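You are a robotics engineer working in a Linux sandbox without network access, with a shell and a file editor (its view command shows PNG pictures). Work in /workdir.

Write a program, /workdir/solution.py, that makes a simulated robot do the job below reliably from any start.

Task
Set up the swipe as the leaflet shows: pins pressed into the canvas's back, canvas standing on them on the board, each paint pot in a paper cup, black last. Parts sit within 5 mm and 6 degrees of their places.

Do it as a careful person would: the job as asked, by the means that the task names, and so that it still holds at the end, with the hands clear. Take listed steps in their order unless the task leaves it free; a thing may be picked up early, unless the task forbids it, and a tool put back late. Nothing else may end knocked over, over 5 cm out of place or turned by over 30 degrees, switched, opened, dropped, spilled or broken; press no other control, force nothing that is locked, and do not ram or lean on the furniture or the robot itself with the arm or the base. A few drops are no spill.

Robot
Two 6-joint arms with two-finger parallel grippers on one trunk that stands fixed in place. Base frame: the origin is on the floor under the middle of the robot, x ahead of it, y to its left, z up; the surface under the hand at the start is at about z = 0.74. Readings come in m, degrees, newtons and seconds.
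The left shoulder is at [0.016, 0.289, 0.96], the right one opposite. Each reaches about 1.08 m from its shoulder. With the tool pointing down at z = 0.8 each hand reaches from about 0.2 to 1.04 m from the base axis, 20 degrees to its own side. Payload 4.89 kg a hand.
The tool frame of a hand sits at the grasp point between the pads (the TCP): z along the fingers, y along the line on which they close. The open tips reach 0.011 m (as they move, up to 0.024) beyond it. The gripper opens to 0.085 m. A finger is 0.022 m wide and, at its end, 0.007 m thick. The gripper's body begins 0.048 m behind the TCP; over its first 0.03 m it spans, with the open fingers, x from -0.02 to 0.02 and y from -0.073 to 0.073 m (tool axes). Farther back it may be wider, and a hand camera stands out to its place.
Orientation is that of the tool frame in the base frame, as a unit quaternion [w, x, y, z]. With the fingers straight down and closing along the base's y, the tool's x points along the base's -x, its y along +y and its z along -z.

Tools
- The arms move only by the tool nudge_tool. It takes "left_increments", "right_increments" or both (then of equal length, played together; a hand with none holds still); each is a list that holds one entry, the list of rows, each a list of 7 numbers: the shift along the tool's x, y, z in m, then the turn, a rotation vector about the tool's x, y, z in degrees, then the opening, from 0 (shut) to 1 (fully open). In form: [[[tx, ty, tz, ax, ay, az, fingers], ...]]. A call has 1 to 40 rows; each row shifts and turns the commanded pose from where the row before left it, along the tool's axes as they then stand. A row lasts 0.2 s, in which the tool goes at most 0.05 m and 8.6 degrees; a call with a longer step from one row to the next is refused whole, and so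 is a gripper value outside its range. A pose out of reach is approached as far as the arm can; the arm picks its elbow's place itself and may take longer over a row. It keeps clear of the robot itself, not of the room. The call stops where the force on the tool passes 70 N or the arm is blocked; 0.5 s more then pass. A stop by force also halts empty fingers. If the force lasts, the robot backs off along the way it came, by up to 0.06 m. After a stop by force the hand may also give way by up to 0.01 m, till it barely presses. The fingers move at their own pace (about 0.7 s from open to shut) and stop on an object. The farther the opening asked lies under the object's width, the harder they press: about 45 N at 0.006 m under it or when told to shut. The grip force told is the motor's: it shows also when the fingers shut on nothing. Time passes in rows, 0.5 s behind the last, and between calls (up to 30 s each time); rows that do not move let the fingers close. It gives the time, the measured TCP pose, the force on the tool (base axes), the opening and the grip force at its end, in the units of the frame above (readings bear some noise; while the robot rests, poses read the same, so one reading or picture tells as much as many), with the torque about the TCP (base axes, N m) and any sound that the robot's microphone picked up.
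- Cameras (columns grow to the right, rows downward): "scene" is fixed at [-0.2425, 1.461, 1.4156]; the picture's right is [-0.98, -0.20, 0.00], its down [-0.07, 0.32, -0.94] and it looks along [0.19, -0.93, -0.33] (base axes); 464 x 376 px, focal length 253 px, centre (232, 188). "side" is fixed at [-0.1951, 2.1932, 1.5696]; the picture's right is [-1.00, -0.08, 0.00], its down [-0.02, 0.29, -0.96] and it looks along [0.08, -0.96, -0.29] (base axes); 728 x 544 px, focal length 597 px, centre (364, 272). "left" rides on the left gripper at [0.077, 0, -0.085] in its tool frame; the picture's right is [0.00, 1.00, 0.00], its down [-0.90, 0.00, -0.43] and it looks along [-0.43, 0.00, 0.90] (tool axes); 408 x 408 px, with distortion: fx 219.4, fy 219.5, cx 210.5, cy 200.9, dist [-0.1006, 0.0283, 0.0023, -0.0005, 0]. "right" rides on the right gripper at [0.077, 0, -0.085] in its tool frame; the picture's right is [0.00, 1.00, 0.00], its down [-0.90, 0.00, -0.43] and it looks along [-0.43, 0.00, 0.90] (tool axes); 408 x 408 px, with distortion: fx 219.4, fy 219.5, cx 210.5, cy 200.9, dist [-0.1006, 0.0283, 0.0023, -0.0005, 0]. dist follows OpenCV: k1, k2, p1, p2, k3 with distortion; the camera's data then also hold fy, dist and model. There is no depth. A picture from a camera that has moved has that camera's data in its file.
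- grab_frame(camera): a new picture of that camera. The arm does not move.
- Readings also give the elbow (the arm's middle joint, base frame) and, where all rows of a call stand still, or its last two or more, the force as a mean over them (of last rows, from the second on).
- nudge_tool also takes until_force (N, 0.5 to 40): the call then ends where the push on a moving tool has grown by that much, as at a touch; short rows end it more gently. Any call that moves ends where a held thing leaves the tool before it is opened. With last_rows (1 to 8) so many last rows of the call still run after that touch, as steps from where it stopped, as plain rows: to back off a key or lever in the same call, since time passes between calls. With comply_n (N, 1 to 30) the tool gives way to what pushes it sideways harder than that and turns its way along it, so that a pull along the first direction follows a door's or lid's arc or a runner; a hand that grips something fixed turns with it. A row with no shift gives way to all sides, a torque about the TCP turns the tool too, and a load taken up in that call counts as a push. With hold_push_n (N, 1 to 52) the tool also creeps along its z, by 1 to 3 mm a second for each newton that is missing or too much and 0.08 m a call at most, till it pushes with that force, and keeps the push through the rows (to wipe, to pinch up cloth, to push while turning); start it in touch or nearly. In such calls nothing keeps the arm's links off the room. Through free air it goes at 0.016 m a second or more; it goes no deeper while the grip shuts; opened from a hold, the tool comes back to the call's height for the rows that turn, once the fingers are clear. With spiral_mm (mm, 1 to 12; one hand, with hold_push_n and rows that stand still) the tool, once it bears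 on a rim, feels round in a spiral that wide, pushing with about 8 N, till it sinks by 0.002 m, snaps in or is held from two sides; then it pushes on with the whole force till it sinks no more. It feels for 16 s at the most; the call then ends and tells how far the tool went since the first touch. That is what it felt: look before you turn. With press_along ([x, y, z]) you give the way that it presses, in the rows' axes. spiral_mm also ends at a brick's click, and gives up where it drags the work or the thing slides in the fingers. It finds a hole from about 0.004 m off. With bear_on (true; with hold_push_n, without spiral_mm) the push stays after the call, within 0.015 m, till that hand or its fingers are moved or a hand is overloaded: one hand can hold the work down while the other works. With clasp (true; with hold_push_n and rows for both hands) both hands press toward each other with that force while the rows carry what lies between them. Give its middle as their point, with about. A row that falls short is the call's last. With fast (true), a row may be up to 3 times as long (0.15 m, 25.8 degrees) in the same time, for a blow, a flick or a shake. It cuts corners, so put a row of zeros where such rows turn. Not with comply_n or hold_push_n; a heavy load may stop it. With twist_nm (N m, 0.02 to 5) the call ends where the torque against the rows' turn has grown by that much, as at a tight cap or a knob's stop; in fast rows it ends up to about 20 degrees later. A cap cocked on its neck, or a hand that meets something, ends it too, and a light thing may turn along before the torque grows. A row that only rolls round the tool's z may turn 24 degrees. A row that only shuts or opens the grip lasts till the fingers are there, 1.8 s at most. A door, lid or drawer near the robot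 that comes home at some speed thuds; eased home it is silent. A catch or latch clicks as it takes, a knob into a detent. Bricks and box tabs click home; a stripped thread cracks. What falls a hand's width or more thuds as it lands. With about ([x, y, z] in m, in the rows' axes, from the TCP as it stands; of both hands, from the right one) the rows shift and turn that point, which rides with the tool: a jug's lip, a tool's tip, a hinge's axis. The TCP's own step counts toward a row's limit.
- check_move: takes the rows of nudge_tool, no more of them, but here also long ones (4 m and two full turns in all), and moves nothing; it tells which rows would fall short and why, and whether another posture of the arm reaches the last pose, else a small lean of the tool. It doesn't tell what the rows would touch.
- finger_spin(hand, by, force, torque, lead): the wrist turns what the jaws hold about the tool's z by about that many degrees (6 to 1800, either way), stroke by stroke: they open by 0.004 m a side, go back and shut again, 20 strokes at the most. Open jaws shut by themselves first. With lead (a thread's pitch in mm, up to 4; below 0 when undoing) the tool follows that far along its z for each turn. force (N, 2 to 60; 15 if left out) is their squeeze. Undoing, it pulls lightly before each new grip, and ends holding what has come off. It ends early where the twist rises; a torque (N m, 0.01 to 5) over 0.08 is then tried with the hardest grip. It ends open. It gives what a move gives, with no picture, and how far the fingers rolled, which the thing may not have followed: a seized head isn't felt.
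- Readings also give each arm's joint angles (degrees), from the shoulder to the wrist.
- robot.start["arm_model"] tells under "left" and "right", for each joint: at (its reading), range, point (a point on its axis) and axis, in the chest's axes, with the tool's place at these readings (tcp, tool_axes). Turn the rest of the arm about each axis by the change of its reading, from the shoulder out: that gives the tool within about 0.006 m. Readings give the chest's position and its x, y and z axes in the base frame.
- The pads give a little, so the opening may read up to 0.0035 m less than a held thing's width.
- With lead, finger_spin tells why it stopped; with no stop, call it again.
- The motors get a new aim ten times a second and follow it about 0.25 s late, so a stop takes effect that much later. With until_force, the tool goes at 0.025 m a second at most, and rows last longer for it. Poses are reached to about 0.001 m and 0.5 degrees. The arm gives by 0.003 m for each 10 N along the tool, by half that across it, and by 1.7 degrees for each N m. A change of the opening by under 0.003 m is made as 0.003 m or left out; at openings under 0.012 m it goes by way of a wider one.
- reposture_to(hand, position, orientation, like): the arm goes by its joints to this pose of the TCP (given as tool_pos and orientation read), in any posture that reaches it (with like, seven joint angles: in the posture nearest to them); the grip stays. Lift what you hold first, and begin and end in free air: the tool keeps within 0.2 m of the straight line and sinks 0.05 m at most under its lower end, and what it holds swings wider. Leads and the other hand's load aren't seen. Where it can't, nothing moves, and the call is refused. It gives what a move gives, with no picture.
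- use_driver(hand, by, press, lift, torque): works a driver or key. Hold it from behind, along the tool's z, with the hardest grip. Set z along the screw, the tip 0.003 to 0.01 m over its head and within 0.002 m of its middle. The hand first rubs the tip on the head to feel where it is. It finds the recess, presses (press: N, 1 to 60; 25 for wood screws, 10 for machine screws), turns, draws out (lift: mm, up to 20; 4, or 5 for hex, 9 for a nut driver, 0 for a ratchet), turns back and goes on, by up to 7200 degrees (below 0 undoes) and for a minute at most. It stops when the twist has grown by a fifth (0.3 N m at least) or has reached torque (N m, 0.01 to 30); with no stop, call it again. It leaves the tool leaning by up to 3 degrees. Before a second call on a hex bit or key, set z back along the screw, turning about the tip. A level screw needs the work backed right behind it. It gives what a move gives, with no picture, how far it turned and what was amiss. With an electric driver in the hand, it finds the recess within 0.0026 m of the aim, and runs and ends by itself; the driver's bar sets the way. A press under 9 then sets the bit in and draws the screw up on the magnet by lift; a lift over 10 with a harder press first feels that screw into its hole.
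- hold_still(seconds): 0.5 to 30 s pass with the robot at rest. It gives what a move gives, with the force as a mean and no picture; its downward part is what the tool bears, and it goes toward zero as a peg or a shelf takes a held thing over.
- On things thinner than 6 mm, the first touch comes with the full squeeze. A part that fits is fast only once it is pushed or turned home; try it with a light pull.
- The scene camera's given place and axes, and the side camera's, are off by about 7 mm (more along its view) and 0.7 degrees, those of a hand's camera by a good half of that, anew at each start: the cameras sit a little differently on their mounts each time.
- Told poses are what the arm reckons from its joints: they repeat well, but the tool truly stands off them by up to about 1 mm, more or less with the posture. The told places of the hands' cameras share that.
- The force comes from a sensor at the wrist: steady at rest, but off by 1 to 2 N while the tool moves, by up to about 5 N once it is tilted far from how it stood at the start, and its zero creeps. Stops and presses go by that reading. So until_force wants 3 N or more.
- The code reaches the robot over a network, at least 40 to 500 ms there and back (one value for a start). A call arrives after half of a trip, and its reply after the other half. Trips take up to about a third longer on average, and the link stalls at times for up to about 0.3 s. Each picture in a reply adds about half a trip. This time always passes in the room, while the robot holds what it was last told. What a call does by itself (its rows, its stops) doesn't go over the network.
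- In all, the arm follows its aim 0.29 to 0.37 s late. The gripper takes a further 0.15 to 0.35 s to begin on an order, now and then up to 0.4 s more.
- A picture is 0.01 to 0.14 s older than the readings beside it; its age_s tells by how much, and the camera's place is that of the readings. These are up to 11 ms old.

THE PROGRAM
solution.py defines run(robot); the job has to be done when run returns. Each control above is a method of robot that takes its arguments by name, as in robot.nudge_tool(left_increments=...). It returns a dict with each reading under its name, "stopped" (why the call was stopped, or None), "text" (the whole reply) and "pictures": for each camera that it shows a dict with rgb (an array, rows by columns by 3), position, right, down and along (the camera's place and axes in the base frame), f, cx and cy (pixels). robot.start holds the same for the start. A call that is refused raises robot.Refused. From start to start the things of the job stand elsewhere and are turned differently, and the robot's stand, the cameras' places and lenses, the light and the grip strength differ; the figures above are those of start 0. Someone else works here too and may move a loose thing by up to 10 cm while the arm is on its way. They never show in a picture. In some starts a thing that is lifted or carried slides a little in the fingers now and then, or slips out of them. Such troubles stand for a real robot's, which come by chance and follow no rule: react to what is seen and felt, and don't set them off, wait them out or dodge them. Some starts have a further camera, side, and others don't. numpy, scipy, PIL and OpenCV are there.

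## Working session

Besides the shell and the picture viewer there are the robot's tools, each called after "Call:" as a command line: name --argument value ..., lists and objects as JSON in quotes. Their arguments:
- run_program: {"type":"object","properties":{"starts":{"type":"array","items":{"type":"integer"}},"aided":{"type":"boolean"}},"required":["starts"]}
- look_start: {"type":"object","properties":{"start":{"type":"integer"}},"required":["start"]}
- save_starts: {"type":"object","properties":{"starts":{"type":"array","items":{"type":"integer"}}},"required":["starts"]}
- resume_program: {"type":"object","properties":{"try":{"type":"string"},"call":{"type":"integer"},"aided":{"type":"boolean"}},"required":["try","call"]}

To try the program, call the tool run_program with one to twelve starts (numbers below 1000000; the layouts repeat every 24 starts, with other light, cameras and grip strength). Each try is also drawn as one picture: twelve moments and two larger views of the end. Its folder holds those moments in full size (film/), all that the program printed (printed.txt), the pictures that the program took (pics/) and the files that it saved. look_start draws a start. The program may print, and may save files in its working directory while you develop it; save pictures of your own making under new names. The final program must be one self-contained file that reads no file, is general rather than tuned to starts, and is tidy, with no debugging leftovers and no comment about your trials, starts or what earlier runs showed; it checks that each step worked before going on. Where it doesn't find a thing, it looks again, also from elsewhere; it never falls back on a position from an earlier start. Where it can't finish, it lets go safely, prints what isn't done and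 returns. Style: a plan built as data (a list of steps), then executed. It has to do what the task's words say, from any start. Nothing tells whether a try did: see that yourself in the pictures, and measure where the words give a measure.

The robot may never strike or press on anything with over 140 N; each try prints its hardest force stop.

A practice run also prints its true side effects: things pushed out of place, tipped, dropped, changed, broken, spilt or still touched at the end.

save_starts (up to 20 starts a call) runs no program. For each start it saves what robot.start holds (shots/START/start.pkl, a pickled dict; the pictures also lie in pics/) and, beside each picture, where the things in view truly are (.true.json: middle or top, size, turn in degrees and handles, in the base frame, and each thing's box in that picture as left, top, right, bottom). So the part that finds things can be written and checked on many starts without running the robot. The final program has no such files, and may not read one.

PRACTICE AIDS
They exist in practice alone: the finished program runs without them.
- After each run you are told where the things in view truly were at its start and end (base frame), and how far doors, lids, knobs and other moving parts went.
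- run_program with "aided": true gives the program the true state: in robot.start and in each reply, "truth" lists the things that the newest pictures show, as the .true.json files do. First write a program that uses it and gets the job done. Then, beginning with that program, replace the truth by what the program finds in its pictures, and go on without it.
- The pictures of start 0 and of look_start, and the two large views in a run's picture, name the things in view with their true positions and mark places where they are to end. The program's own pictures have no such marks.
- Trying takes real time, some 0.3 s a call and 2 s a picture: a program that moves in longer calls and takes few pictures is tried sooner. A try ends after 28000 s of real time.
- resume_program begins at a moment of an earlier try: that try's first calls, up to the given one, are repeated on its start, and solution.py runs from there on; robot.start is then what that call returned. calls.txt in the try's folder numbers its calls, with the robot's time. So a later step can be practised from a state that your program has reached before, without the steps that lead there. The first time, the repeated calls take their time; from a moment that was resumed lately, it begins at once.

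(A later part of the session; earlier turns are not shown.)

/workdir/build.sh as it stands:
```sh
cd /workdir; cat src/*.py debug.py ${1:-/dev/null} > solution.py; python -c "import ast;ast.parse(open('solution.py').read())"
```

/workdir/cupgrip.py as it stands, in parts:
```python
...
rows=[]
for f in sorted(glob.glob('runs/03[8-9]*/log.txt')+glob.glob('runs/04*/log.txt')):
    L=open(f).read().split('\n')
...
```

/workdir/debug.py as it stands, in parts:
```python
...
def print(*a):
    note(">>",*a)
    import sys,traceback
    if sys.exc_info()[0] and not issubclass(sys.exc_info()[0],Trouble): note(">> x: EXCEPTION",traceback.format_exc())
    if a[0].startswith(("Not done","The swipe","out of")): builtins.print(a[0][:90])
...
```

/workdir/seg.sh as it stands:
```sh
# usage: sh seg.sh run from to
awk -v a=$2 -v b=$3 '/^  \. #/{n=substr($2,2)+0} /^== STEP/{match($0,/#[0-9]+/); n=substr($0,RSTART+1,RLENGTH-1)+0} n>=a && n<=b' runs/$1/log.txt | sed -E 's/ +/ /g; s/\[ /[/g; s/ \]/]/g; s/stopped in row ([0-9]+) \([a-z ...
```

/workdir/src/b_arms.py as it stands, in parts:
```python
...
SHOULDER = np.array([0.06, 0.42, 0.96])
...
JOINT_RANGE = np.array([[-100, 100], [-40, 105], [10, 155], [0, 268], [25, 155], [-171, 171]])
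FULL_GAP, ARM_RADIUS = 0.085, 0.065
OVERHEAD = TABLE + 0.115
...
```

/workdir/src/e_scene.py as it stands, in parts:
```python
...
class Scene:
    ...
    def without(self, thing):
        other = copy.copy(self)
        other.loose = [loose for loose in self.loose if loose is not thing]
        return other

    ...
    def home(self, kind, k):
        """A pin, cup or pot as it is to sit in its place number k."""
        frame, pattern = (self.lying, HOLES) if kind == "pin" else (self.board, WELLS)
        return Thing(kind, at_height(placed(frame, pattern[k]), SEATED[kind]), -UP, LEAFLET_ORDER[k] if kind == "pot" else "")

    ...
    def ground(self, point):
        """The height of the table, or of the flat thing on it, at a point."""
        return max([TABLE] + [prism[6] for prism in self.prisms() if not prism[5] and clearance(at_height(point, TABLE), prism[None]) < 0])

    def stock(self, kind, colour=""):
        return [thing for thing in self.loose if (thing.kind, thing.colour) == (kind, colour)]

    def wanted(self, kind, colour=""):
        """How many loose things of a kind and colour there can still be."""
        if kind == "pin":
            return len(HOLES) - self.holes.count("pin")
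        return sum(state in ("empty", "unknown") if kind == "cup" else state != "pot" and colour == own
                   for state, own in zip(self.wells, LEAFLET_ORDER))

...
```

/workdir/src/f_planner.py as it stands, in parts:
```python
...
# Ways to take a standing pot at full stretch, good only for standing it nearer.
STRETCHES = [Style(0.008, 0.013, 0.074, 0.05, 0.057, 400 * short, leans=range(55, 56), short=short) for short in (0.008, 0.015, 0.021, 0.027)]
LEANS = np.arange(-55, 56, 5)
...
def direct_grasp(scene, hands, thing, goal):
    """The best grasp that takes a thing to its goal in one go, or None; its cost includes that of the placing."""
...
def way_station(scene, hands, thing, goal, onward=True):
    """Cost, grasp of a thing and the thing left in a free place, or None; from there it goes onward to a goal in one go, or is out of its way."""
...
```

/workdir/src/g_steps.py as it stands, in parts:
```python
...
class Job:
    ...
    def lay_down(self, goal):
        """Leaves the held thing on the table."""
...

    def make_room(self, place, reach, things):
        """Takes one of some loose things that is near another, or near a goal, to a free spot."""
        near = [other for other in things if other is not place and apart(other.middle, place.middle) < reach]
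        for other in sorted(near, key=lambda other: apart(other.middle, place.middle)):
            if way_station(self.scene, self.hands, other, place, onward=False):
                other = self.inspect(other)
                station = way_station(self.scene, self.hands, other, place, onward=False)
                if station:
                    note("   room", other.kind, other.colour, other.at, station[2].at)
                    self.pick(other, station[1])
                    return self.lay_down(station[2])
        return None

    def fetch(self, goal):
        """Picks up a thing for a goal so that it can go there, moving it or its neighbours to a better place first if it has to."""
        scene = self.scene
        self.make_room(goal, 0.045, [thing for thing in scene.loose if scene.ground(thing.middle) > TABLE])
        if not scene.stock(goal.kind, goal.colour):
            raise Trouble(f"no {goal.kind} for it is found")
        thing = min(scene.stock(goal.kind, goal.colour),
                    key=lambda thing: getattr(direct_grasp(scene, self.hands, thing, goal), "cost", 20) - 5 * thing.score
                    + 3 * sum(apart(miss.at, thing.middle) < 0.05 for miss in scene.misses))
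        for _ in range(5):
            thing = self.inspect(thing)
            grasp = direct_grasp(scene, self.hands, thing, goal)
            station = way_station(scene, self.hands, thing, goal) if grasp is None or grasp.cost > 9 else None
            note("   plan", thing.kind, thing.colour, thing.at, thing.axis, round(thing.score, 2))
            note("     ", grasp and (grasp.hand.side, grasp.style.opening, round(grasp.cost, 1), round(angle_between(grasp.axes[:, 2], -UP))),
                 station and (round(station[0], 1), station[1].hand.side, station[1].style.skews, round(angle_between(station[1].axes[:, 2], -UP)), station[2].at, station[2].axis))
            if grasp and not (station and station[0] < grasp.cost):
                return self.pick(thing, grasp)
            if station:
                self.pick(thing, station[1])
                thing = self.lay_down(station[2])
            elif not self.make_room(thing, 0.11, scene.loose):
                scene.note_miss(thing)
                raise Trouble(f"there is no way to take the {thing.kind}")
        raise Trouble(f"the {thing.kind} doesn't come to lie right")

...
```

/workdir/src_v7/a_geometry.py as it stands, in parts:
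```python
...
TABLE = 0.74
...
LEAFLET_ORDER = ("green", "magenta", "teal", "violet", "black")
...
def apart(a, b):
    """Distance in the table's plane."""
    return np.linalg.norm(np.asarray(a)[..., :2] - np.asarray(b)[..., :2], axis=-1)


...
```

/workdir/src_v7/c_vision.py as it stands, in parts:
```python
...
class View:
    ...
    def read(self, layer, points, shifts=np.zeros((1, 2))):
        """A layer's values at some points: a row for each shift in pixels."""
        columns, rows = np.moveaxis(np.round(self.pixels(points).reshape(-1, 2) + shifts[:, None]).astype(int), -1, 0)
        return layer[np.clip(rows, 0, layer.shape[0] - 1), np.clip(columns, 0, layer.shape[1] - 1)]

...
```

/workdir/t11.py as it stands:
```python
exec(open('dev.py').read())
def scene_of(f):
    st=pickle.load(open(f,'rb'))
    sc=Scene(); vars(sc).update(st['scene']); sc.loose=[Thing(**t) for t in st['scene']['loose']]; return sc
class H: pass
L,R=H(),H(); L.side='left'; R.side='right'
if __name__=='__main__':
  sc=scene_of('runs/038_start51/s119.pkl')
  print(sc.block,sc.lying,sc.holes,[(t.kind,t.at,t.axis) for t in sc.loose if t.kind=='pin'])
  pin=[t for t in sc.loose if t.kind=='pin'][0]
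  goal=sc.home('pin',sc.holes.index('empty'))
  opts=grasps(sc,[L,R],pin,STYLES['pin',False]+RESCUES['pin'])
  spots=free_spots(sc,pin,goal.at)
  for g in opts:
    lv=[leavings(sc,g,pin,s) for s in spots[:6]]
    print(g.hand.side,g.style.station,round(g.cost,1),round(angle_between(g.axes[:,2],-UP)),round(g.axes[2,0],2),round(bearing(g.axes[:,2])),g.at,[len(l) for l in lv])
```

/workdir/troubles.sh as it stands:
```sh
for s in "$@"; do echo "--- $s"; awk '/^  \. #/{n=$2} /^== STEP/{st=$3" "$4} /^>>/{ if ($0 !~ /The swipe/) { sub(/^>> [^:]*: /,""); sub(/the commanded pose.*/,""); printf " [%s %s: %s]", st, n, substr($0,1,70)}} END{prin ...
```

```bash
cd /workdir && python - <<'EOF'
p='src/b_arms.py'; s=open(p).read()
s=s.replace("FULL_GAP, ARM_RADIUS = 0.085, 0.065","FULL_GAP, ARM_RADIUS = 0.085, 0.068")
open(p,'w').write(s)
p='src/e_scene.py'; s=open(p).read()
s=s.replace('''    def wanted(self, kind, colour=""):''','''    def neighbours(self, thing, reach):
        """The other loose things within a reach of a thing, the nearest first."""
        near = [other for other in self.loose if other is not thing and apart(other.middle, thing.middle) < reach]
        return sorted(near, key=lambda other: apart(other.middle, thing.middle))

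    def wanted(self, kind, colour=""):''')
open(p,'w').write(s)
p='src/g_steps.py'; s=open(p).read()
old=s[s.index('    def make_room(self'):s.index('            if way_station(self.scene, self.hands, other, place')]
new='''    def make_room(self, place, things):
        """Takes the first of some loose things that can be had out of the way of another thing, or of a goal, to a free spot."""
        for other in things:
'''
s=s.replace(old,new)
s=s.replace("self.make_room(goal, 0.045, [thing for thing in scene.loose if scene.ground(thing.middle) > TABLE])","self.make_room(goal, [thing for thing in scene.neighbours(goal, 0.045) if scene.ground(thing.middle) > TABLE])")
old='''                thing = self.lay_down(station[2])
            elif not self.make_room(thing, 0.11, scene.loose):
'''
new='''                thing = self.lay_down(station[2])
                continue
            hindering = [other for other in scene.neighbours(thing, 0.45) if way_station(scene.without(other), self.hands, thing, goal)]
            if not self.make_room(thing, hindering + scene.neighbours(thing, 0.11)):
'''
assert old in s
s=s.replace(old,new)
open(p,'w').write(s)
EOF
cat > mode.py <<'EOF'
DEADLINE=_time.time()+4000
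SKIP=lambda job,name: not name.startswith('green')
EOF
sh resume.sh runs/043_start88 331 mode.py; cat plantest.py | head -40
```

```text
from dev import *
import sys
class H:
    def __init__(s,side): s.side=side
hands=(H('left'),H('right'))
def scene_of(run,i):
    fs=sorted(glob.glob(rundir(run)+'/s*.pkl'),key=lambda f:int(f.split('/s')[-1][:-4])); st=pickle.load(open(fs[i],'rb'))
    sc=Scene(); vars(sc).update(st['scene']); sc.loose=[Thing(**t) for t in st['scene']['loose']]; return sc
if __name__=='__main__':
  rng=np.random.default_rng(int(sys.argv[1])); res=Counter(); T=[]
  kinds=sys.argv[2].split(',')
  t00=time.time()
  while time.time()-t00<240:
    kind=rng.choice(kinds)
    if kind=='pin':
        sc=scene_of(rng.choice(['019_start10','019_start13','019_start20','019_start8']),rng.integers(3,6)); goal=sc.home('pin',sc.holes.index('empty'))
        p=placed(sc.lying,[rng.uniform(-.2,.2),rng.uniform(-0.1,0.1)]) if rng.random()<.6 else placed(sc.block,[rng.uniform(-.15,.15),rng.uniform(-0.07,0.07)])
    else:
        sc=scene_of(rng.choice(['019_start11','019_start12','019_start15','019_start19']),rng.integers(3,7) if kind=='cup' else rng.integers(7,11)); sc.standing=sc.board.copy()
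        src=rng.choice([t for t in sc.loose if t.kind==kind]); sc.loose.remove(src)
        goal=sc.home(kind,int(rng.integers(5))); sc.wells=[('cup' if w!='empty' else w) for w in sc.wells]
        goal=sc.home(kind,sc.wells.index('empty') if 'empty' in sc.wells else int(rng.integers(5)))
        p=src.at[:2]+rng.uniform(0,0.6)*(goal.at-src.at)[:2]+rng.normal(0,0.04,2)
    z=sc.ground(at_height(p,TABLE)); h,sl=LYING[kind]
    t=centred(kind,at_height(p,z+h),heading(rng.uniform(0,360),sl))
    if clearance(t.rings().reshape(-1,3),sc.prisms()).min()<-0.0015 or np.linalg.norm(p)>1.1: continue
    sc.loose.append(t); t0=time.time()
    g=direct_grasp(sc,hands,t,goal); st=way_station(sc,hands,t,goal) if g is None or g.cost>9 else None
    r='direct' if g and not(st and st[0]<g.cost) else ('station %d'%(STYLES[kind,True]+RESCUES[kind]).index(st[1].style)) if st else None
    if r is None:
        near=[o for o in sc.loose if o is not t and apart(o.middle,t.middle)<0.11]
        sc2=copy.copy(sc); sc2.loose=[o for o in sc.loose if o not in near]
        r='room' if near and (direct_grasp(sc2,hands,t,goal) or way_station(sc2,hands,t,goal)) else 'none'
        if r=='none': print(kind,'none',np.round((p-sc.board[:2])@rot('z',sc.board[2])[:2,:2],3) if kind!='pin' else np.round((p-sc.lying[:2])@rot('z',sc.lying[2])[:2,:2],3),p,round(bearing(t.axis)),round(z,3),len(grasps(sc2,hands,t,STYLES[kind,True]+RESCUES[kind])))
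    res[str(kind),r]+=1; T.append(time.time()-t0)
  print(sorted(res.items())); print(np.percentile(T,[50,90,100]))
```

Call:
resume_program --try "043_start88" --call 331 --aided true

```text
start 88: the program ran to its end; ended at 1093 s after 29 calls; force stops 0; side effects: none; picture: runs/046_start88/film.png
truly, at the start (base frame, m): narrow canvas middle [0.836, 0.288, 0.751], turned 5.0 degrees; small paper cup middle [0.693, -0.246, 0.768], turned -4.0 degrees; green paint pot middle [1.066, -0.198, 0.778], turned 7.0 degrees; small paper cup middle [0.705, -0.324, 0.768], turned 9.0 degrees; magenta paint pot middle [1.037, -0.288, 0.778], turned 72.0 degrees; small paper cup middle [0.725, -0.451, 0.768], turned 15.0 degrees; teal paint pot middle [0.942, -0.216, 0.778], turned -7.0 degrees; small paper cup middle [0.844, -0.229, 0.768], turned 5.0 degrees; violet paint pot middle [0.844, -0.431, 0.778], turned 151.0 degrees; small paper cup middle [0.834, -0.304, 0.768], turned -9.0 degrees; black paint pot middle [0.932, -0.369, 0.778], turned 5.0 degrees; blue push pin middle [0.687, 0.045, 0.752], turned 165.0 degrees; blue push pin middle [0.716, 0.422, 0.752], turned 135.0 degrees; blue push pin middle [0.825, 0.482, 0.752], turned 81.0 degrees; blue push pin middle [0.972, 0.474, 0.752], turned -109.0 degrees; pouring board middle [0.846, 0.01, 0.757], turned -90.0 degrees
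truly, at the end (base frame, m): narrow canvas middle [0.802, 0.01, 0.794], turned 90.0 degrees; small paper cup middle [0.914, 0.011, 0.78], turned -114.0 degrees; green paint pot middle [0.915, 0.145, 0.795], turned 8.0 degrees; small paper cup middle [0.914, 0.077, 0.78], turned -42.0 degrees; magenta paint pot middle [1.037, -0.288, 0.778], turned 72.0 degrees; small paper cup middle [0.915, 0.146, 0.779], turned -97.0 degrees; teal paint pot middle [0.942, -0.216, 0.778], turned -7.0 degrees; small paper cup middle [0.915, -0.125, 0.78], turned 48.0 degrees; violet paint pot middle [0.844, -0.431, 0.778], turned 151.0 degrees; small paper cup middle [0.915, -0.057, 0.78], turned 132.0 degrees; black paint pot middle [0.932, -0.369, 0.778], turned 5.0 degrees; blue push pin middle [0.839, -0.128, 0.774], turned -134.0 degrees; blue push pin middle [0.765, -0.128, 0.774], turned 153.0 degrees; pouring board middle [0.846, 0.01, 0.757], turned -90.0 degrees; leaflet middle [1.166, 0.096, 0.873], turned -104.0 degrees; pin block middle [0.847, 0.4, 0.75], turned -90.0 degrees
The swipe is set up.
```

```bash
cd /workdir && sh seg.sh 046_start88 0 400 190 | grep -v "look v" | head -30
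```

```text
cwd /workdir/runs/046_start88
== STEP green pot in its cup #331 real 1 cpu 1
 . #332 1014.7 r [1.0338 -0.2351 0.9296] e[0.3 0.9 1.1] F[1. -2.6 1.4] g0.0853 0.1 
 plan pot green [1.1191 -0.2178 0.816] [-0. -0. -1.] 1.0
 None (31.3, 'right', (0,), 55, array([0.8115, 0.2802, 0.816]), array([-0., -0., -1.]))
 . #334 1024.8 r [1.098 -0.2132 0.8559] e[0.5 0.8 0.9] F[1.3 -4.6 2.2] g0.0745 0.0 
 hover pot [1.2707 -1.0996 0.] 7.016709298534876e-15 1.0 0.91
 . #336 1027.3 r [1.0991 -0.2152 0.8548] e[0.9 0.6 0.8] F[1.4 -4.5 1.8] g0.0745 0.0 
 . #337 1030.5 r [1.0989 -0.2151 0.8146] e[0.7 0.7 0.4] F[1.1 -4.1 2.1] g0.0745 0.1 
 . #338 1032.8 r [1.0989 -0.215 0.8148] e[0.7 0.8 0.6] F[1.5 -3.9 2.] g0.0575 20.8 
 . #339 1039.5 r [0.7897 0.2808 0.8391] e[0. 0.5 -0.7] F[1.2 -4.3 0.9] g0.0575 20.0 
 TRUTH pot prior-true [-0.3 0.2 0.8] tilt 0 0 seen-true [-0.3 0.2 0.8] 0
 . #341 1042.0 r [0.7899 0.2808 0.8352] e[0.2 1. -0.3] F[1.2 -4.2 1.1] g0.0575 20.1 
 . #342 1045.1 r [0.7902 0.2806 0.8145] e[0.5 0.8 7.4] F[1.6 -4.4 2.6] g0.0575 20.0 @11 the force on the t
 . #343 1046.8 r [0.7902 0.2806 0.8145] e[0. 0. 0.] F[1.3 -4.3 2.1] g0.0687 0.1 
 . #344 1049.2 r [0.7902 0.2803 0.8546] e[0. -0.3 0.1] F[1.1 -4.5 1.6] g0.0687 0.1 
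 . #345 1056.7 r [0.5 -0.5496 1.0506] e[0. 0.4 0.6] F[0.1 0.2 0.1] g0.0687 0.1 
 . #346 1061.2 l [0.8228 0.2805 0.948] e[-0.3 0.1 0.2] F[-0.9 0.6 0.9] g0.0853 0.1 
 plan pot green [0.8104 0.2811 0.816] [-0. -0. -1.] 1.0
 ('left', 0.074, 1.6, 10) None
 . #348 1065.4 l [0.8102 0.2808 0.8603] e[0. -0.3 0.6] F[-1.7 0.4 0.8] g0.0745 0.1 
 hover pot [0.5308 0.3284 0.] 7.016709298534876e-15 0.93 0.71
 . #350 1067.9 l [0.81 0.2814 0.8595] e[-0.7 -0.4 0.4] F[-1.9 0.3 0.8] g0.0745 0.0 
 . #351 1071.1 l [0.8102 0.2817 0.8199] e[-0.5 -0.1 0.5] F[-1.2 1.3 0.2] g0.0745 0.0 
 . #352 1073.8 l [0.8102 0.2816 0.8201] e[-0.5 -0.2 0.7] F[-0.8 1.2 0.7] g0.0571 18.1 
 . #353 1078.1 l [0.9153 0.1473 0.9176] e[0.6 0.8 0.5] F[-1.1 0.2 0.4] g0.0571 17.9 
 TRUTH pot prior-true [-0. -0.1 0.5] tilt 0 0 seen-true [-0. -0.1 0.5] 0
 board marks [4, 5, 6, 7] [0.8014 0.0102 -90.0312]
 . #355 1080.9 l [0.9143 0.1464 0.9021] e[0.2 0.7 0.5] F[-0.7 0.3 -0.7] g0.0571 18.1 
 . #356 1084.9 l [0.915 0.1454 0.8369] e[0.9 -0.3 10.3] F[-1.2 -0.1 2.2] g0.0571 18.1 @15 the force on the to
```

```bash
cd /workdir && sed -i 's/for short in (0.008, 0.015, 0.021, 0.027)\]/for short in np.linspace(0.009, 0.033, 5)]/' src/f_planner.py && cat > t15.py <<'EOF'
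__name__='x'
exec(open('t11.py').read())
import re
for run in sorted(glob.glob('runs/04[23]_*')):
    out=[]
    for name,n in re.findall(r'== STEP (.*) #(\d+)',open(run+'/log.txt').read()):
        sc=scene_of(f'{run}/s{int(n):03d}.pkl')
        if name.startswith('pin ') and 'empty' in sc.holes and sc.lying is not None:
            k=max((k for k,s in enumerate(sc.holes) if s=='empty'),key=lambda k:apart(sc.home('pin',k).at,SHOULDER)); goal=sc.home('pin',k)
        elif 'pot in' in name: goal=sc.home('pot',LEAFLET_ORDER.index(name.split()[0]))
        else: continue
        c=[]
        for r in (-1,0.068):
            ARM_RADIUS=r
            c.append(min([getattr(direct_grasp(sc,[L,R],t,goal),'cost',99) for t in sc.stock(goal.kind,goal.colour)],default=0))
        if abs(c[0]-c[1])>0.05: out.append((name[:7],round(c[0],1),round(c[1],1)))
    print(run,[(a,float(b),float(c)) for a,b,c in out],flush=True)
EOF
timeout 550 python t15.py
```

```text
runs/042_start72 []
runs/042_start73 []
runs/042_start74 []
runs/042_start75 []
runs/042_start76 []
runs/042_start77 []
runs/042_start78 []
runs/042_start79 []
runs/042_start80 []
runs/042_start81 []
runs/042_start82 []
runs/042_start83 []
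runs/043_start84 []
runs/043_start85 []
runs/043_start86 []
runs/043_start87 []
runs/043_start88 []
runs/043_start89 []
runs/043_start90 []
runs/043_start91 []
runs/043_start92 []
runs/043_start93 []
runs/043_start94 []
runs/043_start96 []
```

```bash
cd /workdir && echo "DEADLINE=_time.time()+6000" > mode.py && sh build.sh mode.py
```

```text
(no output)
```

Call:
run_program --starts '[97,98,99,100,101,102,103,104,105,106,107,108]' --aided true

```text
start 97: the program ran to its end; ended at 798 s after 327 calls; force stops 0; side effects: none; picture: runs/047_start97/film.png
truly, at the start (base frame, m): narrow canvas middle [0.912, 0.281, 0.751], turned 1.0 degrees; small paper cup middle [0.714, -0.229, 0.768], turned 6.0 degrees; green paint pot middle [1.036, -0.112, 0.778], turned 39.0 degrees; small paper cup middle [0.726, -0.312, 0.768], turned 7.0 degrees; magenta paint pot middle [1.031, -0.314, 0.778], turned -4.0 degrees; small paper cup middle [0.798, -0.425, 0.768], turned 97.0 degrees; teal paint pot middle [0.901, -0.229, 0.778], turned 2.0 degrees; small paper cup middle [0.799, -0.224, 0.768], turned -1.0 degrees; violet paint pot middle [0.917, -0.432, 0.778], turned 38.0 degrees; small paper cup middle [0.862, -0.314, 0.768], turned 15.0 degrees; black paint pot middle [0.943, -0.315, 0.778], turned 5.0 degrees; blue push pin middle [0.695, 0.217, 0.752], turned -163.0 degrees; blue push pin middle [0.688, 0.384, 0.752], turned -139.0 degrees; blue push pin middle [0.895, 0.472, 0.752], turned -107.0 degrees; blue push pin middle [1.062, 0.419, 0.752], turned 52.0 degrees; pin block middle [0.847, 0.4, 0.75], turned -90.0 degrees
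truly, at the end (base frame, m): narrow canvas middle [0.801, 0.01, 0.794], turned 90.0 degrees; small paper cup middle [0.915, 0.077, 0.779], turned -74.0 degrees; green paint pot middle [0.915, 0.147, 0.795], turned 39.0 degrees; small paper cup middle [0.915, -0.126, 0.779], turned -108.0 degrees; magenta paint pot middle [0.915, 0.077, 0.795], turned 26.0 degrees; small paper cup middle [0.915, 0.146, 0.779], turned -154.0 degrees; teal paint pot middle [0.914, 0.009, 0.795], turned 91.0 degrees; small paper cup middle [0.915, 0.009, 0.779], turned 39.0 degrees; violet paint pot middle [0.915, -0.059, 0.795], turned 98.0 degrees; small paper cup middle [0.915, -0.059, 0.779], turned 54.0 degrees; black paint pot middle [0.915, -0.127, 0.795], turned 55.0 degrees; blue push pin middle [0.838, 0.149, 0.774], turned -71.0 degrees; blue push pin middle [0.764, 0.149, 0.774], turned -80.0 degrees; blue push pin middle [0.838, -0.128, 0.774], turned -127.0 degrees; blue push pin middle [0.764, -0.128, 0.774], turned 46.0 degrees
The swipe is set up.

start 98: the program ran to its end; ended at 930 s after 350 calls; force stops 0; side effects: none; picture: runs/047_start98/film.png
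truly, at the start (base frame, m): narrow canvas middle [0.802, 0.235, 0.751], turned 0.0 degrees; small paper cup middle [0.649, -0.286, 0.768], turned 14.0 degrees; green paint pot middle [0.971, -0.292, 0.778], turned 2.0 degrees; small paper cup middle [0.677, -0.368, 0.768], turned 9.0 degrees; magenta paint pot middle [1.055, -0.337, 0.778], turned -151.0 degrees; small paper cup middle [0.717, -0.503, 0.768], turned -9.0 degrees; teal paint pot middle [0.855, -0.278, 0.778], turned -2.0 degrees; small paper cup middle [0.645, -0.182, 0.768], turned -3.0 degrees; violet paint pot middle [0.901, -0.565, 0.778], turned 131.0 degrees; small paper cup middle [0.772, -0.328, 0.768], turned 22.0 degrees; black paint pot middle [0.86, -0.425, 0.778], turned -19.0 degrees; blue push pin middle [0.739, 0.43, 0.752], turned -113.0 degrees; blue push pin middle [0.627, 0.335, 0.752], turned 118.0 degrees; blue push pin middle [0.989, 0.435, 0.752], turned 69.0 degrees; blue push pin middle [1.071, 0.353, 0.752], turned 24.0 degrees; pin block middle [0.797, 0.35, 0.75], turned -90.0 degrees
truly, at the end (base frame, m): narrow canvas middle [0.751, -0.04, 0.794], turned 90.0 degrees; small paper cup middle [0.866, 0.027, 0.779], turned -96.0 degrees; green paint pot middle [0.865, 0.097, 0.795], turned 21.0 degrees; small paper cup middle [0.865, 0.097, 0.779], turned -44.0 degrees; magenta paint pot middle [0.865, 0.027, 0.795], turned -101.0 degrees; small paper cup middle [0.865, -0.176, 0.779], turned -49.0 degrees; teal paint pot middle [0.865, -0.04, 0.795], turned 28.0 degrees; small paper cup middle [0.865, -0.107, 0.779], turned -113.0 degrees; violet paint pot middle [0.865, -0.108, 0.795], turned -163.0 degrees; small paper cup middle [0.865, -0.04, 0.779],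 turned 93.0 degrees; black paint pot middle [0.865, -0.176, 0.795], turned 40.0 degrees; blue push pin middle [0.788, -0.178, 0.774], turned 81.0 degrees; blue push pin middle [0.714, -0.178, 0.774], turned -165.0 degrees
The swipe is set up.

start 99: the program ran to its end; ended at 1486 s after 592 calls; force stops 0; side effects: none; picture: runs/047_start99/film.png
truly, at the start (base frame, m): narrow canvas middle [0.814, 0.236, 0.751], turned -4.0 degrees; small paper cup middle [0.659, -0.281, 0.768], turned -1.0 degrees; green paint pot middle [1.015, -0.302, 0.778], turned 9.0 degrees; small paper cup middle [0.649, -0.369, 0.768], turned 8.0 degrees; magenta paint pot middle [0.961, -0.384, 0.778], turned -98.0 degrees; small paper cup middle [0.814, -0.512, 0.768], turned -15.0 degrees; teal paint pot middle [0.871, -0.299, 0.778], turned 176.0 degrees; small paper cup middle [0.789, -0.295, 0.768], turned -20.0 degrees; violet paint pot middle [0.698, -0.555, 0.778], turned -145.0 degrees; small paper cup middle [0.746, -0.38, 0.768], turned 25.0 degrees; black paint pot middle [0.872, -0.385, 0.778], turned 18.0 degrees; blue push pin middle [0.686, 0.463, 0.752], turned -178.0 degrees; blue push pin middle [0.644, 0.36, 0.752], turned 164.0 degrees; blue push pin middle [1.044, 0.357, 0.752], turned 78.0 degrees; blue push pin middle [0.882, 0.4, 0.752], turned -162.0 degrees; pin block middle [0.787, 0.365, 0.75], turned -84.0 degrees
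truly, at the end (base frame, m): narrow canvas middle [0.751, -0.041, 0.794], turned 90.0 degrees; small paper cup middle [0.864, -0.04, 0.779], turned -162.0 degrees; green paint pot middle [0.864, 0.097, 0.795], turned 20.0 degrees; small paper cup middle [0.864, -0.107, 0.779], turned -101.0 degrees; magenta paint pot middle [0.864, 0.029, 0.795], turned -38.0 degrees; small paper cup middle [0.864, 0.097, 0.779], turned 25.0 degrees; teal paint pot middle [0.864, -0.04, 0.795], turned 176.0 degrees; small paper cup middle [0.864, -0.176, 0.779], turned -86.0 degrees; violet paint pot middle [0.864, -0.108, 0.795], turned 145.0 degrees; small paper cup middle [0.864, 0.029, 0.779], turned -114.0 degrees; black paint pot middle [0.865, -0.176, 0.795], turned 15.0 degrees; blue push pin middle [0.714, -0.18, 0.774], turned 111.0 degrees; blue push pin middle [0.788, -0.18, 0.774], turned -97.0 degrees
The swipe is set up.

start 100: the program ran to its end; ended at 880 s after 315 calls; force stops 0; side effects: none; picture: runs/047_start100/film.png
truly, at the start (base frame, m): narrow canvas middle [0.772, 0.217, 0.751], turned -4.0 degrees; small paper cup middle [0.684, -0.26, 0.768], turned -5.0 degrees; green paint pot middle [0.974, -0.194, 0.778], turned -31.0 degrees; small paper cup middle [0.646, -0.383, 0.768], turned -7.0 degrees; magenta paint pot middle [1.018, -0.375, 0.778], turned -159.0 degrees; small paper cup middle [0.714, -0.481, 0.768], turned 15.0 degrees; teal paint pot middle [0.849, -0.279, 0.778], turned 5.0 degrees; small paper cup middle [0.773, -0.266, 0.768], turned 4.0 degrees; violet paint pot middle [0.832, -0.561, 0.778], turned 12.0 degrees; small paper cup middle [0.802, -0.356, 0.768], turned 7.0 degrees; black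 paint pot middle [0.918, -0.363, 0.778], turned 14.0 degrees; blue push pin middle [0.867, 0.446, 0.752], turned 135.0 degrees; blue push pin middle [0.657, 0.373, 0.752], turned -148.0 degrees; blue push pin middle [0.957, 0.335, 0.752], turned 88.0 degrees; blue push pin middle [0.968, 0.069, 0.752], turned 143.0 degrees
truly, at the end (base frame, m): narrow canvas middle [0.752, -0.04, 0.794], turned 90.0 degrees; small paper cup middle [0.865, -0.176, 0.779], turned -94.0 degrees; green paint pot middle [0.866, 0.097, 0.795], turned -1.0 degrees; small paper cup middle [0.866, -0.041, 0.779], turned -119.0 degrees; magenta paint pot middle [0.866, 0.028, 0.795], turned -99.0 degrees; small paper cup middle [0.866, 0.028, 0.779], turned -86.0 degrees; teal paint pot middle [0.866, -0.041, 0.795], turned 54.0 degrees; small paper cup middle [0.866, -0.107, 0.779], turned -15.0 degrees; violet paint pot middle [0.866, -0.107, 0.795], turned 86.0 degrees; small paper cup middle [0.865, 0.096, 0.779], turned -22.0 degrees; black paint pot middle [0.865, -0.176, 0.795], turned 74.0 degrees; blue push pin middle [0.789, 0.098, 0.774], turned -86.0 degrees; blue push pin middle [0.715, -0.179, 0.774], turned -55.0 degrees; blue push pin middle [0.715, 0.098, 0.774], turned -120.0 degrees; blue push pin middle [0.789, -0.179, 0.774], turned -135.0 degrees
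The swipe is set up.

start 101: the program ran to its end; ended at 768 s after 312 calls; force stops 0; side effects: none; picture: runs/047_start101/film.png
truly, at the start (base frame, m): narrow canvas middle [0.778, 0.242, 0.751], turned 0.0 degrees; small paper cup middle [0.7, -0.3, 0.768], turned 2.0 degrees; green paint pot middle [0.956, -0.318, 0.778], turned 26.0 degrees; small paper cup middle [0.679, -0.384, 0.768], turned 11.0 degrees; magenta paint pot middle [0.943, -0.443, 0.778], turned 139.0 degrees; small paper cup middle [0.651, -0.469, 0.768], turned -16.0 degrees; teal paint pot middle [0.856, -0.274, 0.778], turned -14.0 degrees; small paper cup middle [0.772, -0.285, 0.768], turned 0.0 degrees; violet paint pot middle [0.751, -0.561, 0.778], turned -60.0 degrees; small paper cup middle [0.772, -0.401, 0.768], turned 10.0 degrees; black paint pot middle [0.854, -0.392, 0.778], turned 0.0 degrees; blue push pin middle [0.646, 0.137, 0.752], turned 164.0 degrees; blue push pin middle [0.644, 0.382, 0.752], turned 115.0 degrees; blue push pin middle [0.966, 0.319, 0.752], turned 163.0 degrees; blue push pin middle [0.828, 0.424, 0.752], turned 68.0 degrees; pin block middle [0.797, 0.35, 0.75], turned -90.0 degrees
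truly, at the end (base frame, m): narrow canvas middle [0.751, -0.04, 0.794], turned 90.0 degrees; small paper cup middle [0.864, -0.108, 0.779], turned -69.0 degrees; green paint pot middle [0.865, 0.095, 0.795], turned 56.0 degrees; small paper cup middle [0.865, 0.027, 0.779], turned -149.0 degrees; magenta paint pot middle [0.865, 0.027, 0.795], turned -161.0 degrees; small paper cup middle [0.865, -0.176, 0.779], turned -66.0 degrees; teal paint pot middle [0.865, -0.04, 0.795], turned 7.0 degrees; small paper cup middle [0.865, -0.04, 0.779], turned 60.0 degrees; violet paint pot middle [0.864, -0.108, 0.795], turned -100.0 degrees; small paper cup middle [0.865, 0.095, 0.779], turned 39.0 degrees; black paint pot middle [0.864, -0.177, 0.795], turned 61.0 degrees; blue push pin middle [0.716, 0.099, 0.774], turned -82.0 degrees; blue push pin middle [0.79, 0.098, 0.774], turned -98.0 degrees; blue push pin middle [0.713, -0.178, 0.774], turned -106.0 degrees; blue push pin middle [0.787, -0.179, 0.774], turned -100.0 degrees
The swipe is set up.

start 102: the program ran to its end; ended at 746 s after 312 calls; force stops 0; side effects: none; picture: runs/047_start102/film.png
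truly, at the start (base frame, m): narrow canvas middle [0.826, 0.203, 0.751], turned 0.0 degrees; small paper cup middle [0.724, -0.351, 0.768], turned -5.0 degrees; green paint pot middle [1.026, -0.226, 0.778], turned -92.0 degrees; small paper cup middle [0.714, -0.435, 0.768], turned -13.0 degrees; magenta paint pot middle [1.013, -0.46, 0.778], turned 13.0 degrees; small paper cup middle [0.754, -0.538, 0.768], turned 14.0 degrees; teal paint pot middle [0.969, -0.316, 0.778], turned -98.0 degrees; small paper cup middle [0.843, -0.333, 0.768], turned 8.0 degrees; violet paint pot middle [0.88, -0.569, 0.778], turned -96.0 degrees; small paper cup middle [0.805, -0.458, 0.768], turned -92.0 degrees; black paint pot middle [0.901, -0.435, 0.778], turned -17.0 degrees; blue push pin middle [0.824, 0.398, 0.752], turned 106.0 degrees; blue push pin middle [0.681, 0.009, 0.752], turned -113.0 degrees; blue push pin middle [0.96, 0.407, 0.752], turned 83.0 degrees; blue push pin middle [1.045, 0.12, 0.752], turned 126.0 degrees; pin block middle [0.847, 0.3, 0.75], turned -90.0 degrees
truly, at the end (base frame, m): narrow canvas middle [0.802, -0.09, 0.794], turned -90.0 degrees; small paper cup middle [0.915, -0.157, 0.779], turned -115.0 degrees; green paint pot middle [0.915, 0.045, 0.795], turned -82.0 degrees; small paper cup middle [0.916, -0.089, 0.779], turned -64.0 degrees; magenta paint pot middle [0.916, -0.022, 0.795], turned 53.0 degrees; small paper cup middle [0.915, -0.226, 0.779], turned -26.0 degrees; teal paint pot middle [0.915, -0.09, 0.795], turned -48.0 degrees; small paper cup middle [0.915, 0.046, 0.779], turned 28.0 degrees; violet paint pot middle [0.915, -0.157, 0.795], turned -23.0 degrees; small paper cup middle [0.916, -0.022, 0.779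], turned -52.0 degrees; black paint pot middle [0.915, -0.226, 0.795], turned 43.0 degrees; blue push pin middle [0.839, 0.049, 0.774], turned 84.0 degrees; blue push pin middle [0.839, -0.228, 0.774], turned 42.0 degrees; blue push pin middle [0.765, 0.049, 0.774], turned 85.0 degrees; blue push pin middle [0.765, -0.228, 0.774], turned 107.0 degrees
The swipe is set up.

start 103: the program ran to its end; ended at 825 s after 322 calls; force stops 0; side effects: none; picture: runs/047_start103/film.png
truly, at the start (base frame, m): narrow canvas middle [0.793, 0.119, 0.751], turned 5.0 degrees; small paper cup middle [0.663, -0.404, 0.768], turned -1.0 degrees; green paint pot middle [0.957, -0.333, 0.778], turned 106.0 degrees; small paper cup middle [0.662, -0.485, 0.768], turned 3.0 degrees; magenta paint pot middle [1.039, -0.485, 0.778], turned -157.0 degrees; small paper cup middle [0.676, -0.611, 0.768], turned 180.0 degrees; teal paint pot middle [0.873, -0.387, 0.778], turned -6.0 degrees; small paper cup middle [0.763, -0.376, 0.768], turned 1.0 degrees; violet paint pot middle [0.837, -0.557, 0.778], turned -84.0 degrees; small paper cup middle [0.753, -0.466, 0.768], turned -84.0 degrees; black paint pot middle [0.931, -0.479, 0.778], turned 4.0 degrees; blue push pin middle [0.635, -0.047, 0.752], turned -152.0 degrees; blue push pin middle [0.834, 0.253, 0.752], turned 20.0 degrees; blue push pin middle [0.978, -0.052, 0.752], turned 18.0 degrees; blue push pin middle [1.015, 0.153, 0.752], turned 75.0 degrees; pin block middle [0.748, 0.285, 0.75], turned -60.0 degrees
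truly, at the end (base frame, m): narrow canvas middle [0.753, -0.14, 0.794], turned 90.0 degrees; small paper cup middle [0.865, -0.276, 0.779], turned -61.0 degrees; green paint pot middle [0.865, -0.005, 0.795], turned 136.0 degrees; small paper cup middle [0.865, -0.073, 0.779], turned 64.0 degrees; magenta paint pot middle [0.865, -0.072, 0.795], turned -97.0 degrees; small paper cup middle [0.866, -0.005, 0.779], turned -39.0 degrees; teal paint pot middle [0.865, -0.14, 0.795], turned 44.0 degrees; small paper cup middle [0.865, -0.207, 0.779], turned -20.0 degrees; violet paint pot middle [0.865, -0.208, 0.795], turned -134.0 degrees; small paper cup middle [0.865, -0.14, 0.779], turned -84.0 degrees; black paint pot middle [0.865, -0.277, 0.795], turned 63.0 degrees; blue push pin middle [0.716, -0.002, 0.774], turned -85.0 degrees; blue push pin middle [0.716, -0.279, 0.774], turned -166.0 degrees; blue push pin middle [0.79, -0.001, 0.774], turned -84.0 degrees; blue push pin middle [0.79, -0.278, 0.774], turned 159.0 degrees
The swipe is set up.

start 104: the program ran to its end; ended at 1099 s after 416 calls; force stops 0; side effects: none; picture: runs/047_start104/film.png
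truly, at the start (base frame, m): narrow canvas middle [0.767, 0.335, 0.751], turned 2.0 degrees; small paper cup middle [0.688, -0.197, 0.768], turned -5.0 degrees; green paint pot middle [0.964, -0.021, 0.778], turned -159.0 degrees; small paper cup middle [0.667, -0.288, 0.768], turned 2.0 degrees; magenta paint pot middle [0.952, -0.32, 0.778], turned -75.0 degrees; small paper cup middle [0.825, -0.352, 0.768], turned 24.0 degrees; teal paint pot middle [0.964, -0.197, 0.778], turned 34.0 degrees; small paper cup middle [0.818, -0.18, 0.768], turned -6.0 degrees; violet paint pot middle [0.817, -0.437, 0.778], turned -88.0 degrees; small paper cup middle [0.77, -0.265, 0.768], turned -25.0 degrees; black paint pot middle [0.86, -0.255, 0.778], turned 3.0 degrees; blue push pin middle [1.003, 0.389, 0.752], turned -26.0 degrees; blue push pin middle [0.728, 0.512, 0.752], turned -173.0 degrees; blue push pin middle [0.782, 0.411, 0.752], turned -60.0 degrees; blue push pin middle [0.926, 0.476, 0.752], turned -4.0 degrees; pin block middle [0.797, 0.45, 0.75], turned -90.0 degrees
truly, at the end (base frame, m): narrow canvas middle [0.752, 0.06, 0.794], turned 90.0 degrees; small paper cup middle [0.865, 0.196, 0.779], turned 173.0 degrees; green paint pot middle [0.865, 0.195, 0.795], turned -158.0 degrees; small paper cup middle [0.864, -0.009, 0.779], turned -117.0 degrees; magenta paint pot middle [0.866, 0.128, 0.795], turned -25.0 degrees; small paper cup middle [0.865, -0.077, 0.779], turned 163.0 degrees; teal paint pot middle [0.865, 0.059, 0.795], turned 84.0 degrees; small paper cup middle [0.865, 0.128, 0.779], turned 135.0 degrees; violet paint pot middle [0.865, -0.009, 0.795], turned -17.0 degrees; small paper cup middle [0.865, 0.059, 0.779], turned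 46.0 degrees; black paint pot middle [0.865, -0.077, 0.795], turned 42.0 degrees; blue push pin middle [0.716, -0.079, 0.774], turned 176.0 degrees; blue push pin middle [0.715, 0.198, 0.774], turned -141.0 degrees; blue push pin middle [0.79, -0.079, 0.774], turned -93.0 degrees; blue push pin middle [0.789, 0.198, 0.774], turned -102.0 degrees; pin block middle [0.797, 0.45, 0.75], turned -90.0 degrees
The swipe is set up.

start 105: the program ran to its end; ended at 779 s after 299 calls; force stops 0; side effects: none; picture: runs/047_start105/film.png
truly, at the start (base frame, m): narrow canvas middle [0.838, 0.287, 0.751], turned -172.0 degrees; small paper cup middle [0.675, -0.244, 0.768], turned -27.0 degrees; green paint pot middle [0.951, -0.153, 0.778], turned -90.0 degrees; small paper cup middle [0.661, -0.336, 0.768], turned -11.0 degrees; magenta paint pot middle [0.98, -0.372, 0.778], turned 127.0 degrees; small paper cup middle [0.772, -0.445, 0.768], turned -34.0 degrees; teal paint pot middle [0.878, -0.231, 0.778], turned -7.0 degrees; small paper cup middle [0.787, -0.252, 0.768], turned 0.0 degrees; violet paint pot middle [0.696, -0.546, 0.778], turned -109.0 degrees; small paper cup middle [0.788, -0.353, 0.768], turned -12.0 degrees; black paint pot middle [0.882, -0.337, 0.778], turned 11.0 degrees; blue push pin middle [0.773, 0.501, 0.752], turned 134.0 degrees; blue push pin middle [0.944, 0.518, 0.752], turned -169.0 degrees; blue push pin middle [0.864, 0.493, 0.752], turned 159.0 degrees; blue push pin middle [0.963, 0.444, 0.752], turned -178.0 degrees; pin block middle [0.797, 0.4, 0.75], turned -90.0 degrees
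truly, at the end (base frame, m): narrow canvas middle [0.752, 0.009, 0.794], turned -90.0 degrees; small paper cup middle [0.865, -0.059, 0.779], turned -167.0 degrees; green paint pot middle [0.864, 0.146, 0.795], turned -70.0 degrees; small paper cup middle [0.865, -0.125, 0.779], turned -49.0 degrees; magenta paint pot middle [0.864, 0.078, 0.795], turned -173.0 degrees; small paper cup middle [0.864, 0.146, 0.779], turned -93.0 degrees; teal paint pot middle [0.865, 0.01, 0.795], turned 14.0 degrees; small paper cup middle [0.865, 0.01, 0.779], turned 50.0 degrees; violet paint pot middle [0.865, -0.058, 0.795], turned 161.0 degrees; small paper cup middle [0.864, 0.078, 0.779], turned 39.0 degrees; black paint pot middle [0.864, -0.125, 0.795], turned 60.0 degrees; blue push pin middle [0.715, 0.148, 0.774], turned -88.0 degrees; blue push pin middle [0.789, 0.148, 0.774], turned -95.0 degrees; blue push pin middle [0.789, -0.129, 0.774], turned 20.0 degrees; blue push pin middle [0.715, -0.129, 0.774], turned -175.0 degrees; pin block middle [0.797, 0.4, 0.75], turned -90.0 degrees
The swipe is set up.

start 106: the program ran to its end; ended at 959 s after 340 calls; force stops 0; side effects: none; picture: runs/047_start106/film.png
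truly, at the start (base frame, m): narrow canvas middle [0.882, 0.228, 0.751], turned -1.0 degrees; small paper cup middle [0.648, -0.271, 0.768], turned 1.0 degrees; green paint pot middle [0.979, -0.248, 0.778], turned -1.0 degrees; small paper cup middle [0.64, -0.374, 0.768], turned 1.0 degrees; magenta paint pot middle [0.966, -0.402, 0.778], turned -4.0 degrees; small paper cup middle [0.812, -0.452, 0.768], turned 19.0 degrees; teal paint pot middle [0.893, -0.26, 0.778], turned 2.0 degrees; small paper cup middle [0.771, -0.268, 0.768], turned 7.0 degrees; violet paint pot middle [0.842, -0.548, 0.778], turned -174.0 degrees; small paper cup middle [0.734, -0.361, 0.768], turned 59.0 degrees; black paint pot middle [0.866, -0.364, 0.778], turned 8.0 degrees; blue push pin middle [0.82, 0.472, 0.752], turned -42.0 degrees; blue push pin middle [0.676, 0.368, 0.752], turned 121.0 degrees; blue push pin middle [0.931, 0.298, 0.752], turned 118.0 degrees; blue push pin middle [1.048, 0.33, 0.752], turned 53.0 degrees
truly, at the end (base frame, m): narrow canvas middle [0.752, -0.04, 0.794], turned 90.0 degrees; small paper cup middle [0.864, -0.177, 0.779], turned -71.0 degrees; green paint pot middle [0.865, 0.096, 0.795], turned 29.0 degrees; small paper cup middle [0.864, -0.04, 0.779], turned -139.0 degrees; magenta paint pot middle [0.864, 0.027, 0.795], turned 57.0 degrees; small paper cup middle [0.865, 0.097, 0.779], turned -31.0 degrees; teal paint pot middle [0.865, -0.041, 0.795], turned 91.0 degrees; small paper cup middle [0.865, -0.108, 0.779], turned 5.0 degrees; violet paint pot middle [0.865, -0.109, 0.795], turned -114.0 degrees; small paper cup middle [0.864, 0.027, 0.779], turned -82.0 degrees; black paint pot middle [0.865, -0.177, 0.795],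 turned 68.0 degrees; blue push pin middle [0.716, 0.099, 0.774], turned -49.0 degrees; blue push pin middle [0.714, -0.178, 0.774], turned -159.0 degrees; blue push pin middle [0.788, -0.178, 0.774], turned -72.0 degrees; blue push pin middle [0.79, 0.099, 0.774], turned -133.0 degrees
The swipe is set up.

start 107: the program ran to its end; ended at 918 s after 329 calls; force stops 0; side effects: none; picture: runs/047_start107/film.png
truly, at the start (base frame, m): narrow canvas middle [0.861, 0.126, 0.751], turned 2.0 degrees; small paper cup middle [0.737, -0.379, 0.768], turned 10.0 degrees; green paint pot middle [1.015, -0.341, 0.778], turned -25.0 degrees; small paper cup middle [0.7, -0.457, 0.768], turned 13.0 degrees; magenta paint pot middle [1.026, -0.506, 0.778], turned -10.0 degrees; small paper cup middle [0.71, -0.551, 0.768], turned -17.0 degrees; teal paint pot middle [0.91, -0.388, 0.778], turned -11.0 degrees; small paper cup middle [0.821, -0.396, 0.768], turned -8.0 degrees; violet paint pot middle [0.931, -0.596, 0.778], turned 35.0 degrees; small paper cup middle [0.834, -0.484, 0.768], turned -4.0 degrees; black paint pot middle [0.935, -0.495, 0.778], turned -9.0 degrees; blue push pin middle [0.846, 0.343, 0.752], turned 136.0 degrees; blue push pin middle [0.7, 0.261, 0.752], turned 178.0 degrees; blue push pin middle [0.997, 0.284, 0.752], turned 167.0 degrees; blue push pin middle [0.933, 0.399, 0.752], turned 93.0 degrees; pin block middle [0.847, 0.25, 0.75], turned -90.0 degrees
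truly, at the end (base frame, m): narrow canvas middle [0.802, -0.139, 0.794], turned 90.0 degrees; small paper cup middle [0.915, -0.277, 0.779], turned 77.0 degrees; green paint pot middle [0.915, -0.004, 0.795], turned 15.0 degrees; small paper cup middle [0.916, -0.072, 0.779], turned -136.0 degrees; magenta paint pot middle [0.916, -0.072, 0.795], turned 30.0 degrees; small paper cup middle [0.915, -0.003, 0.779], turned 52.0 degrees; teal paint pot middle [0.915, -0.139, 0.795], turned 39.0 degrees; small paper cup middle [0.916, -0.139, 0.779], turned 93.0 degrees; violet paint pot middle [0.915, -0.208, 0.795], turned 25.0 degrees; small paper cup middle [0.915, -0.208, 0.779], turned 71.0 degrees; black paint pot middle [0.915, -0.276, 0.795], turned 61.0 degrees; blue push pin middle [0.839, -0.001, 0.774], turned -97.0 degrees; blue push pin middle [0.765, -0.001, 0.774], turned -78.0 degrees; blue push pin middle [0.838, -0.278, 0.774], turned -141.0 degrees; blue push pin middle [0.764, -0.278, 0.774], turned -74.0 degrees
The swipe is set up.

start 108: the program ran to its end; ended at 1019 s after 381 calls; force stops 0; side effects: none; picture: runs/047_start108/film.png
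truly, at the start (base frame, m): narrow canvas middle [0.792, 0.22, 0.751], turned 0.0 degrees; small paper cup middle [0.648, -0.202, 0.768], turned 5.0 degrees; green paint pot middle [0.962, -0.145, 0.778], turned -95.0 degrees; small paper cup middle [0.663, -0.36, 0.768], turned 1.0 degrees; magenta paint pot middle [0.995, -0.309, 0.778], turned -98.0 degrees; small paper cup middle [0.794, -0.521, 0.768], turned -12.0 degrees; teal paint pot middle [0.866, -0.286, 0.778], turned 9.0 degrees; small paper cup middle [0.74, -0.279, 0.768], turned -8.0 degrees; violet paint pot middle [0.966, -0.465, 0.778], turned 133.0 degrees; small paper cup middle [0.777, -0.399, 0.768], turned -10.0 degrees; black paint pot middle [0.862, -0.417, 0.778], turned -3.0 degrees; blue push pin middle [0.657, 0.37, 0.752], turned 78.0 degrees; blue push pin middle [0.838, 0.429, 0.752], turned 43.0 degrees; blue push pin middle [1.04, 0.367, 0.752], turned 142.0 degrees; blue push pin middle [0.975, 0.016, 0.752], turned 124.0 degrees; pouring board middle [0.796, -0.04, 0.757], turned -90.0 degrees
truly, at the end (base frame, m): narrow canvas middle [0.751, -0.04, 0.794], turned 90.0 degrees; small paper cup middle [0.865, -0.039, 0.779], turned -123.0 degrees; green paint pot middle [0.866, 0.095, 0.795], turned -85.0 degrees; small paper cup middle [0.865, 0.028, 0.779], turned -120.0 degrees; magenta paint pot middle [0.865, 0.028, 0.795], turned -48.0 degrees; small paper cup middle [0.864, -0.176, 0.779], turned 49.0 degrees; teal paint pot middle [0.865, -0.04, 0.795], turned 60.0 degrees; small paper cup middle [0.865, 0.096, 0.779], turned -7.0 degrees; violet paint pot middle [0.865, -0.109, 0.795], turned -167.0 degrees; small paper cup middle [0.865, -0.109, 0.779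], turned 49.0 degrees; black paint pot middle [0.864, -0.176, 0.795], turned 57.0 degrees; blue push pin middle [0.788, 0.099, 0.774], turned 117.0 degrees; blue push pin middle [0.714, -0.179, 0.774], turned -137.0 degrees; blue push pin middle [0.714, 0.098, 0.774], turned -79.0 degrees; blue push pin middle [0.788, -0.178, 0.774], turned 9.0 degrees
The swipe is set up.
```

```bash
cd /workdir; sh troubles.sh $(ls runs | grep ^047); grep -l leant runs/047*/log.txt; grep -c "tight True" runs/047*/log.txt
```

```text
--- 047_start100
 [canvas standing #103: the left arm didn't get through: stopped in row 5 (left hand): the hel] [canvas standing #104: the canvas has slipped out]
--- 047_start101
 [pin 3 #65: the pin can't be aimed at its hole]
--- 047_start102

--- 047_start103

--- 047_start104
 [cup 1 #196: the cup has slipped out] [cup 5 #284: the cup has slipped out]
--- 047_start105
 [cup 5 #190: the cup has slipped out]
--- 047_start106
 [pin 2 #54: the pin can't be aimed at its hole]
--- 047_start107
 [cup 3 #176: the cup is no longer where it was] [cup 3 #188: the cup has slipped out]
--- 047_start108
 [pin 2 #59: the pin has slid in the fingers] [pin 3 #117: the pin has slipped out]
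--- 047_start97
 [cup 2 #168: the cup is no longer where it was] [cup 5 #226: the cup is no longer where it was]
--- 047_start98
 [pin 2 #47: the pin has slipped out]
--- 047_start99
 [pin 2 #50: the pin has slid in the fingers] [pin 2 #70: the pin has slipped out] [pin 3 #178: the pin has slid in the fingers] [pin 4 #243: the pin is no longer where it was] [pin 4 #267: no pin for it is found] [pin 4 #287: no pin for it is found] [pin 4 #311: the pin is no longer where it was] [canvas standing #372: the left arm didn't get through: stopped in row 5 (left hand): the hel] [canvas standing #373: the canvas has slipped out] [cup 4 #457: the cup is no longer where it was] [black pot #566: the pot has slipped out]
runs/047_start100/log.txt:0
runs/047_start101/log.txt:0
runs/047_start102/log.txt:0
runs/047_start103/log.txt:2
runs/047_start104/log.txt:1
runs/047_start105/log.txt:0
runs/047_start106/log.txt:0
runs/047_start107/log.txt:1
runs/047_start108/log.txt:3
runs/047_start97/log.txt:1
runs/047_start98/log.txt:1
runs/047_start99/log.txt:6
```

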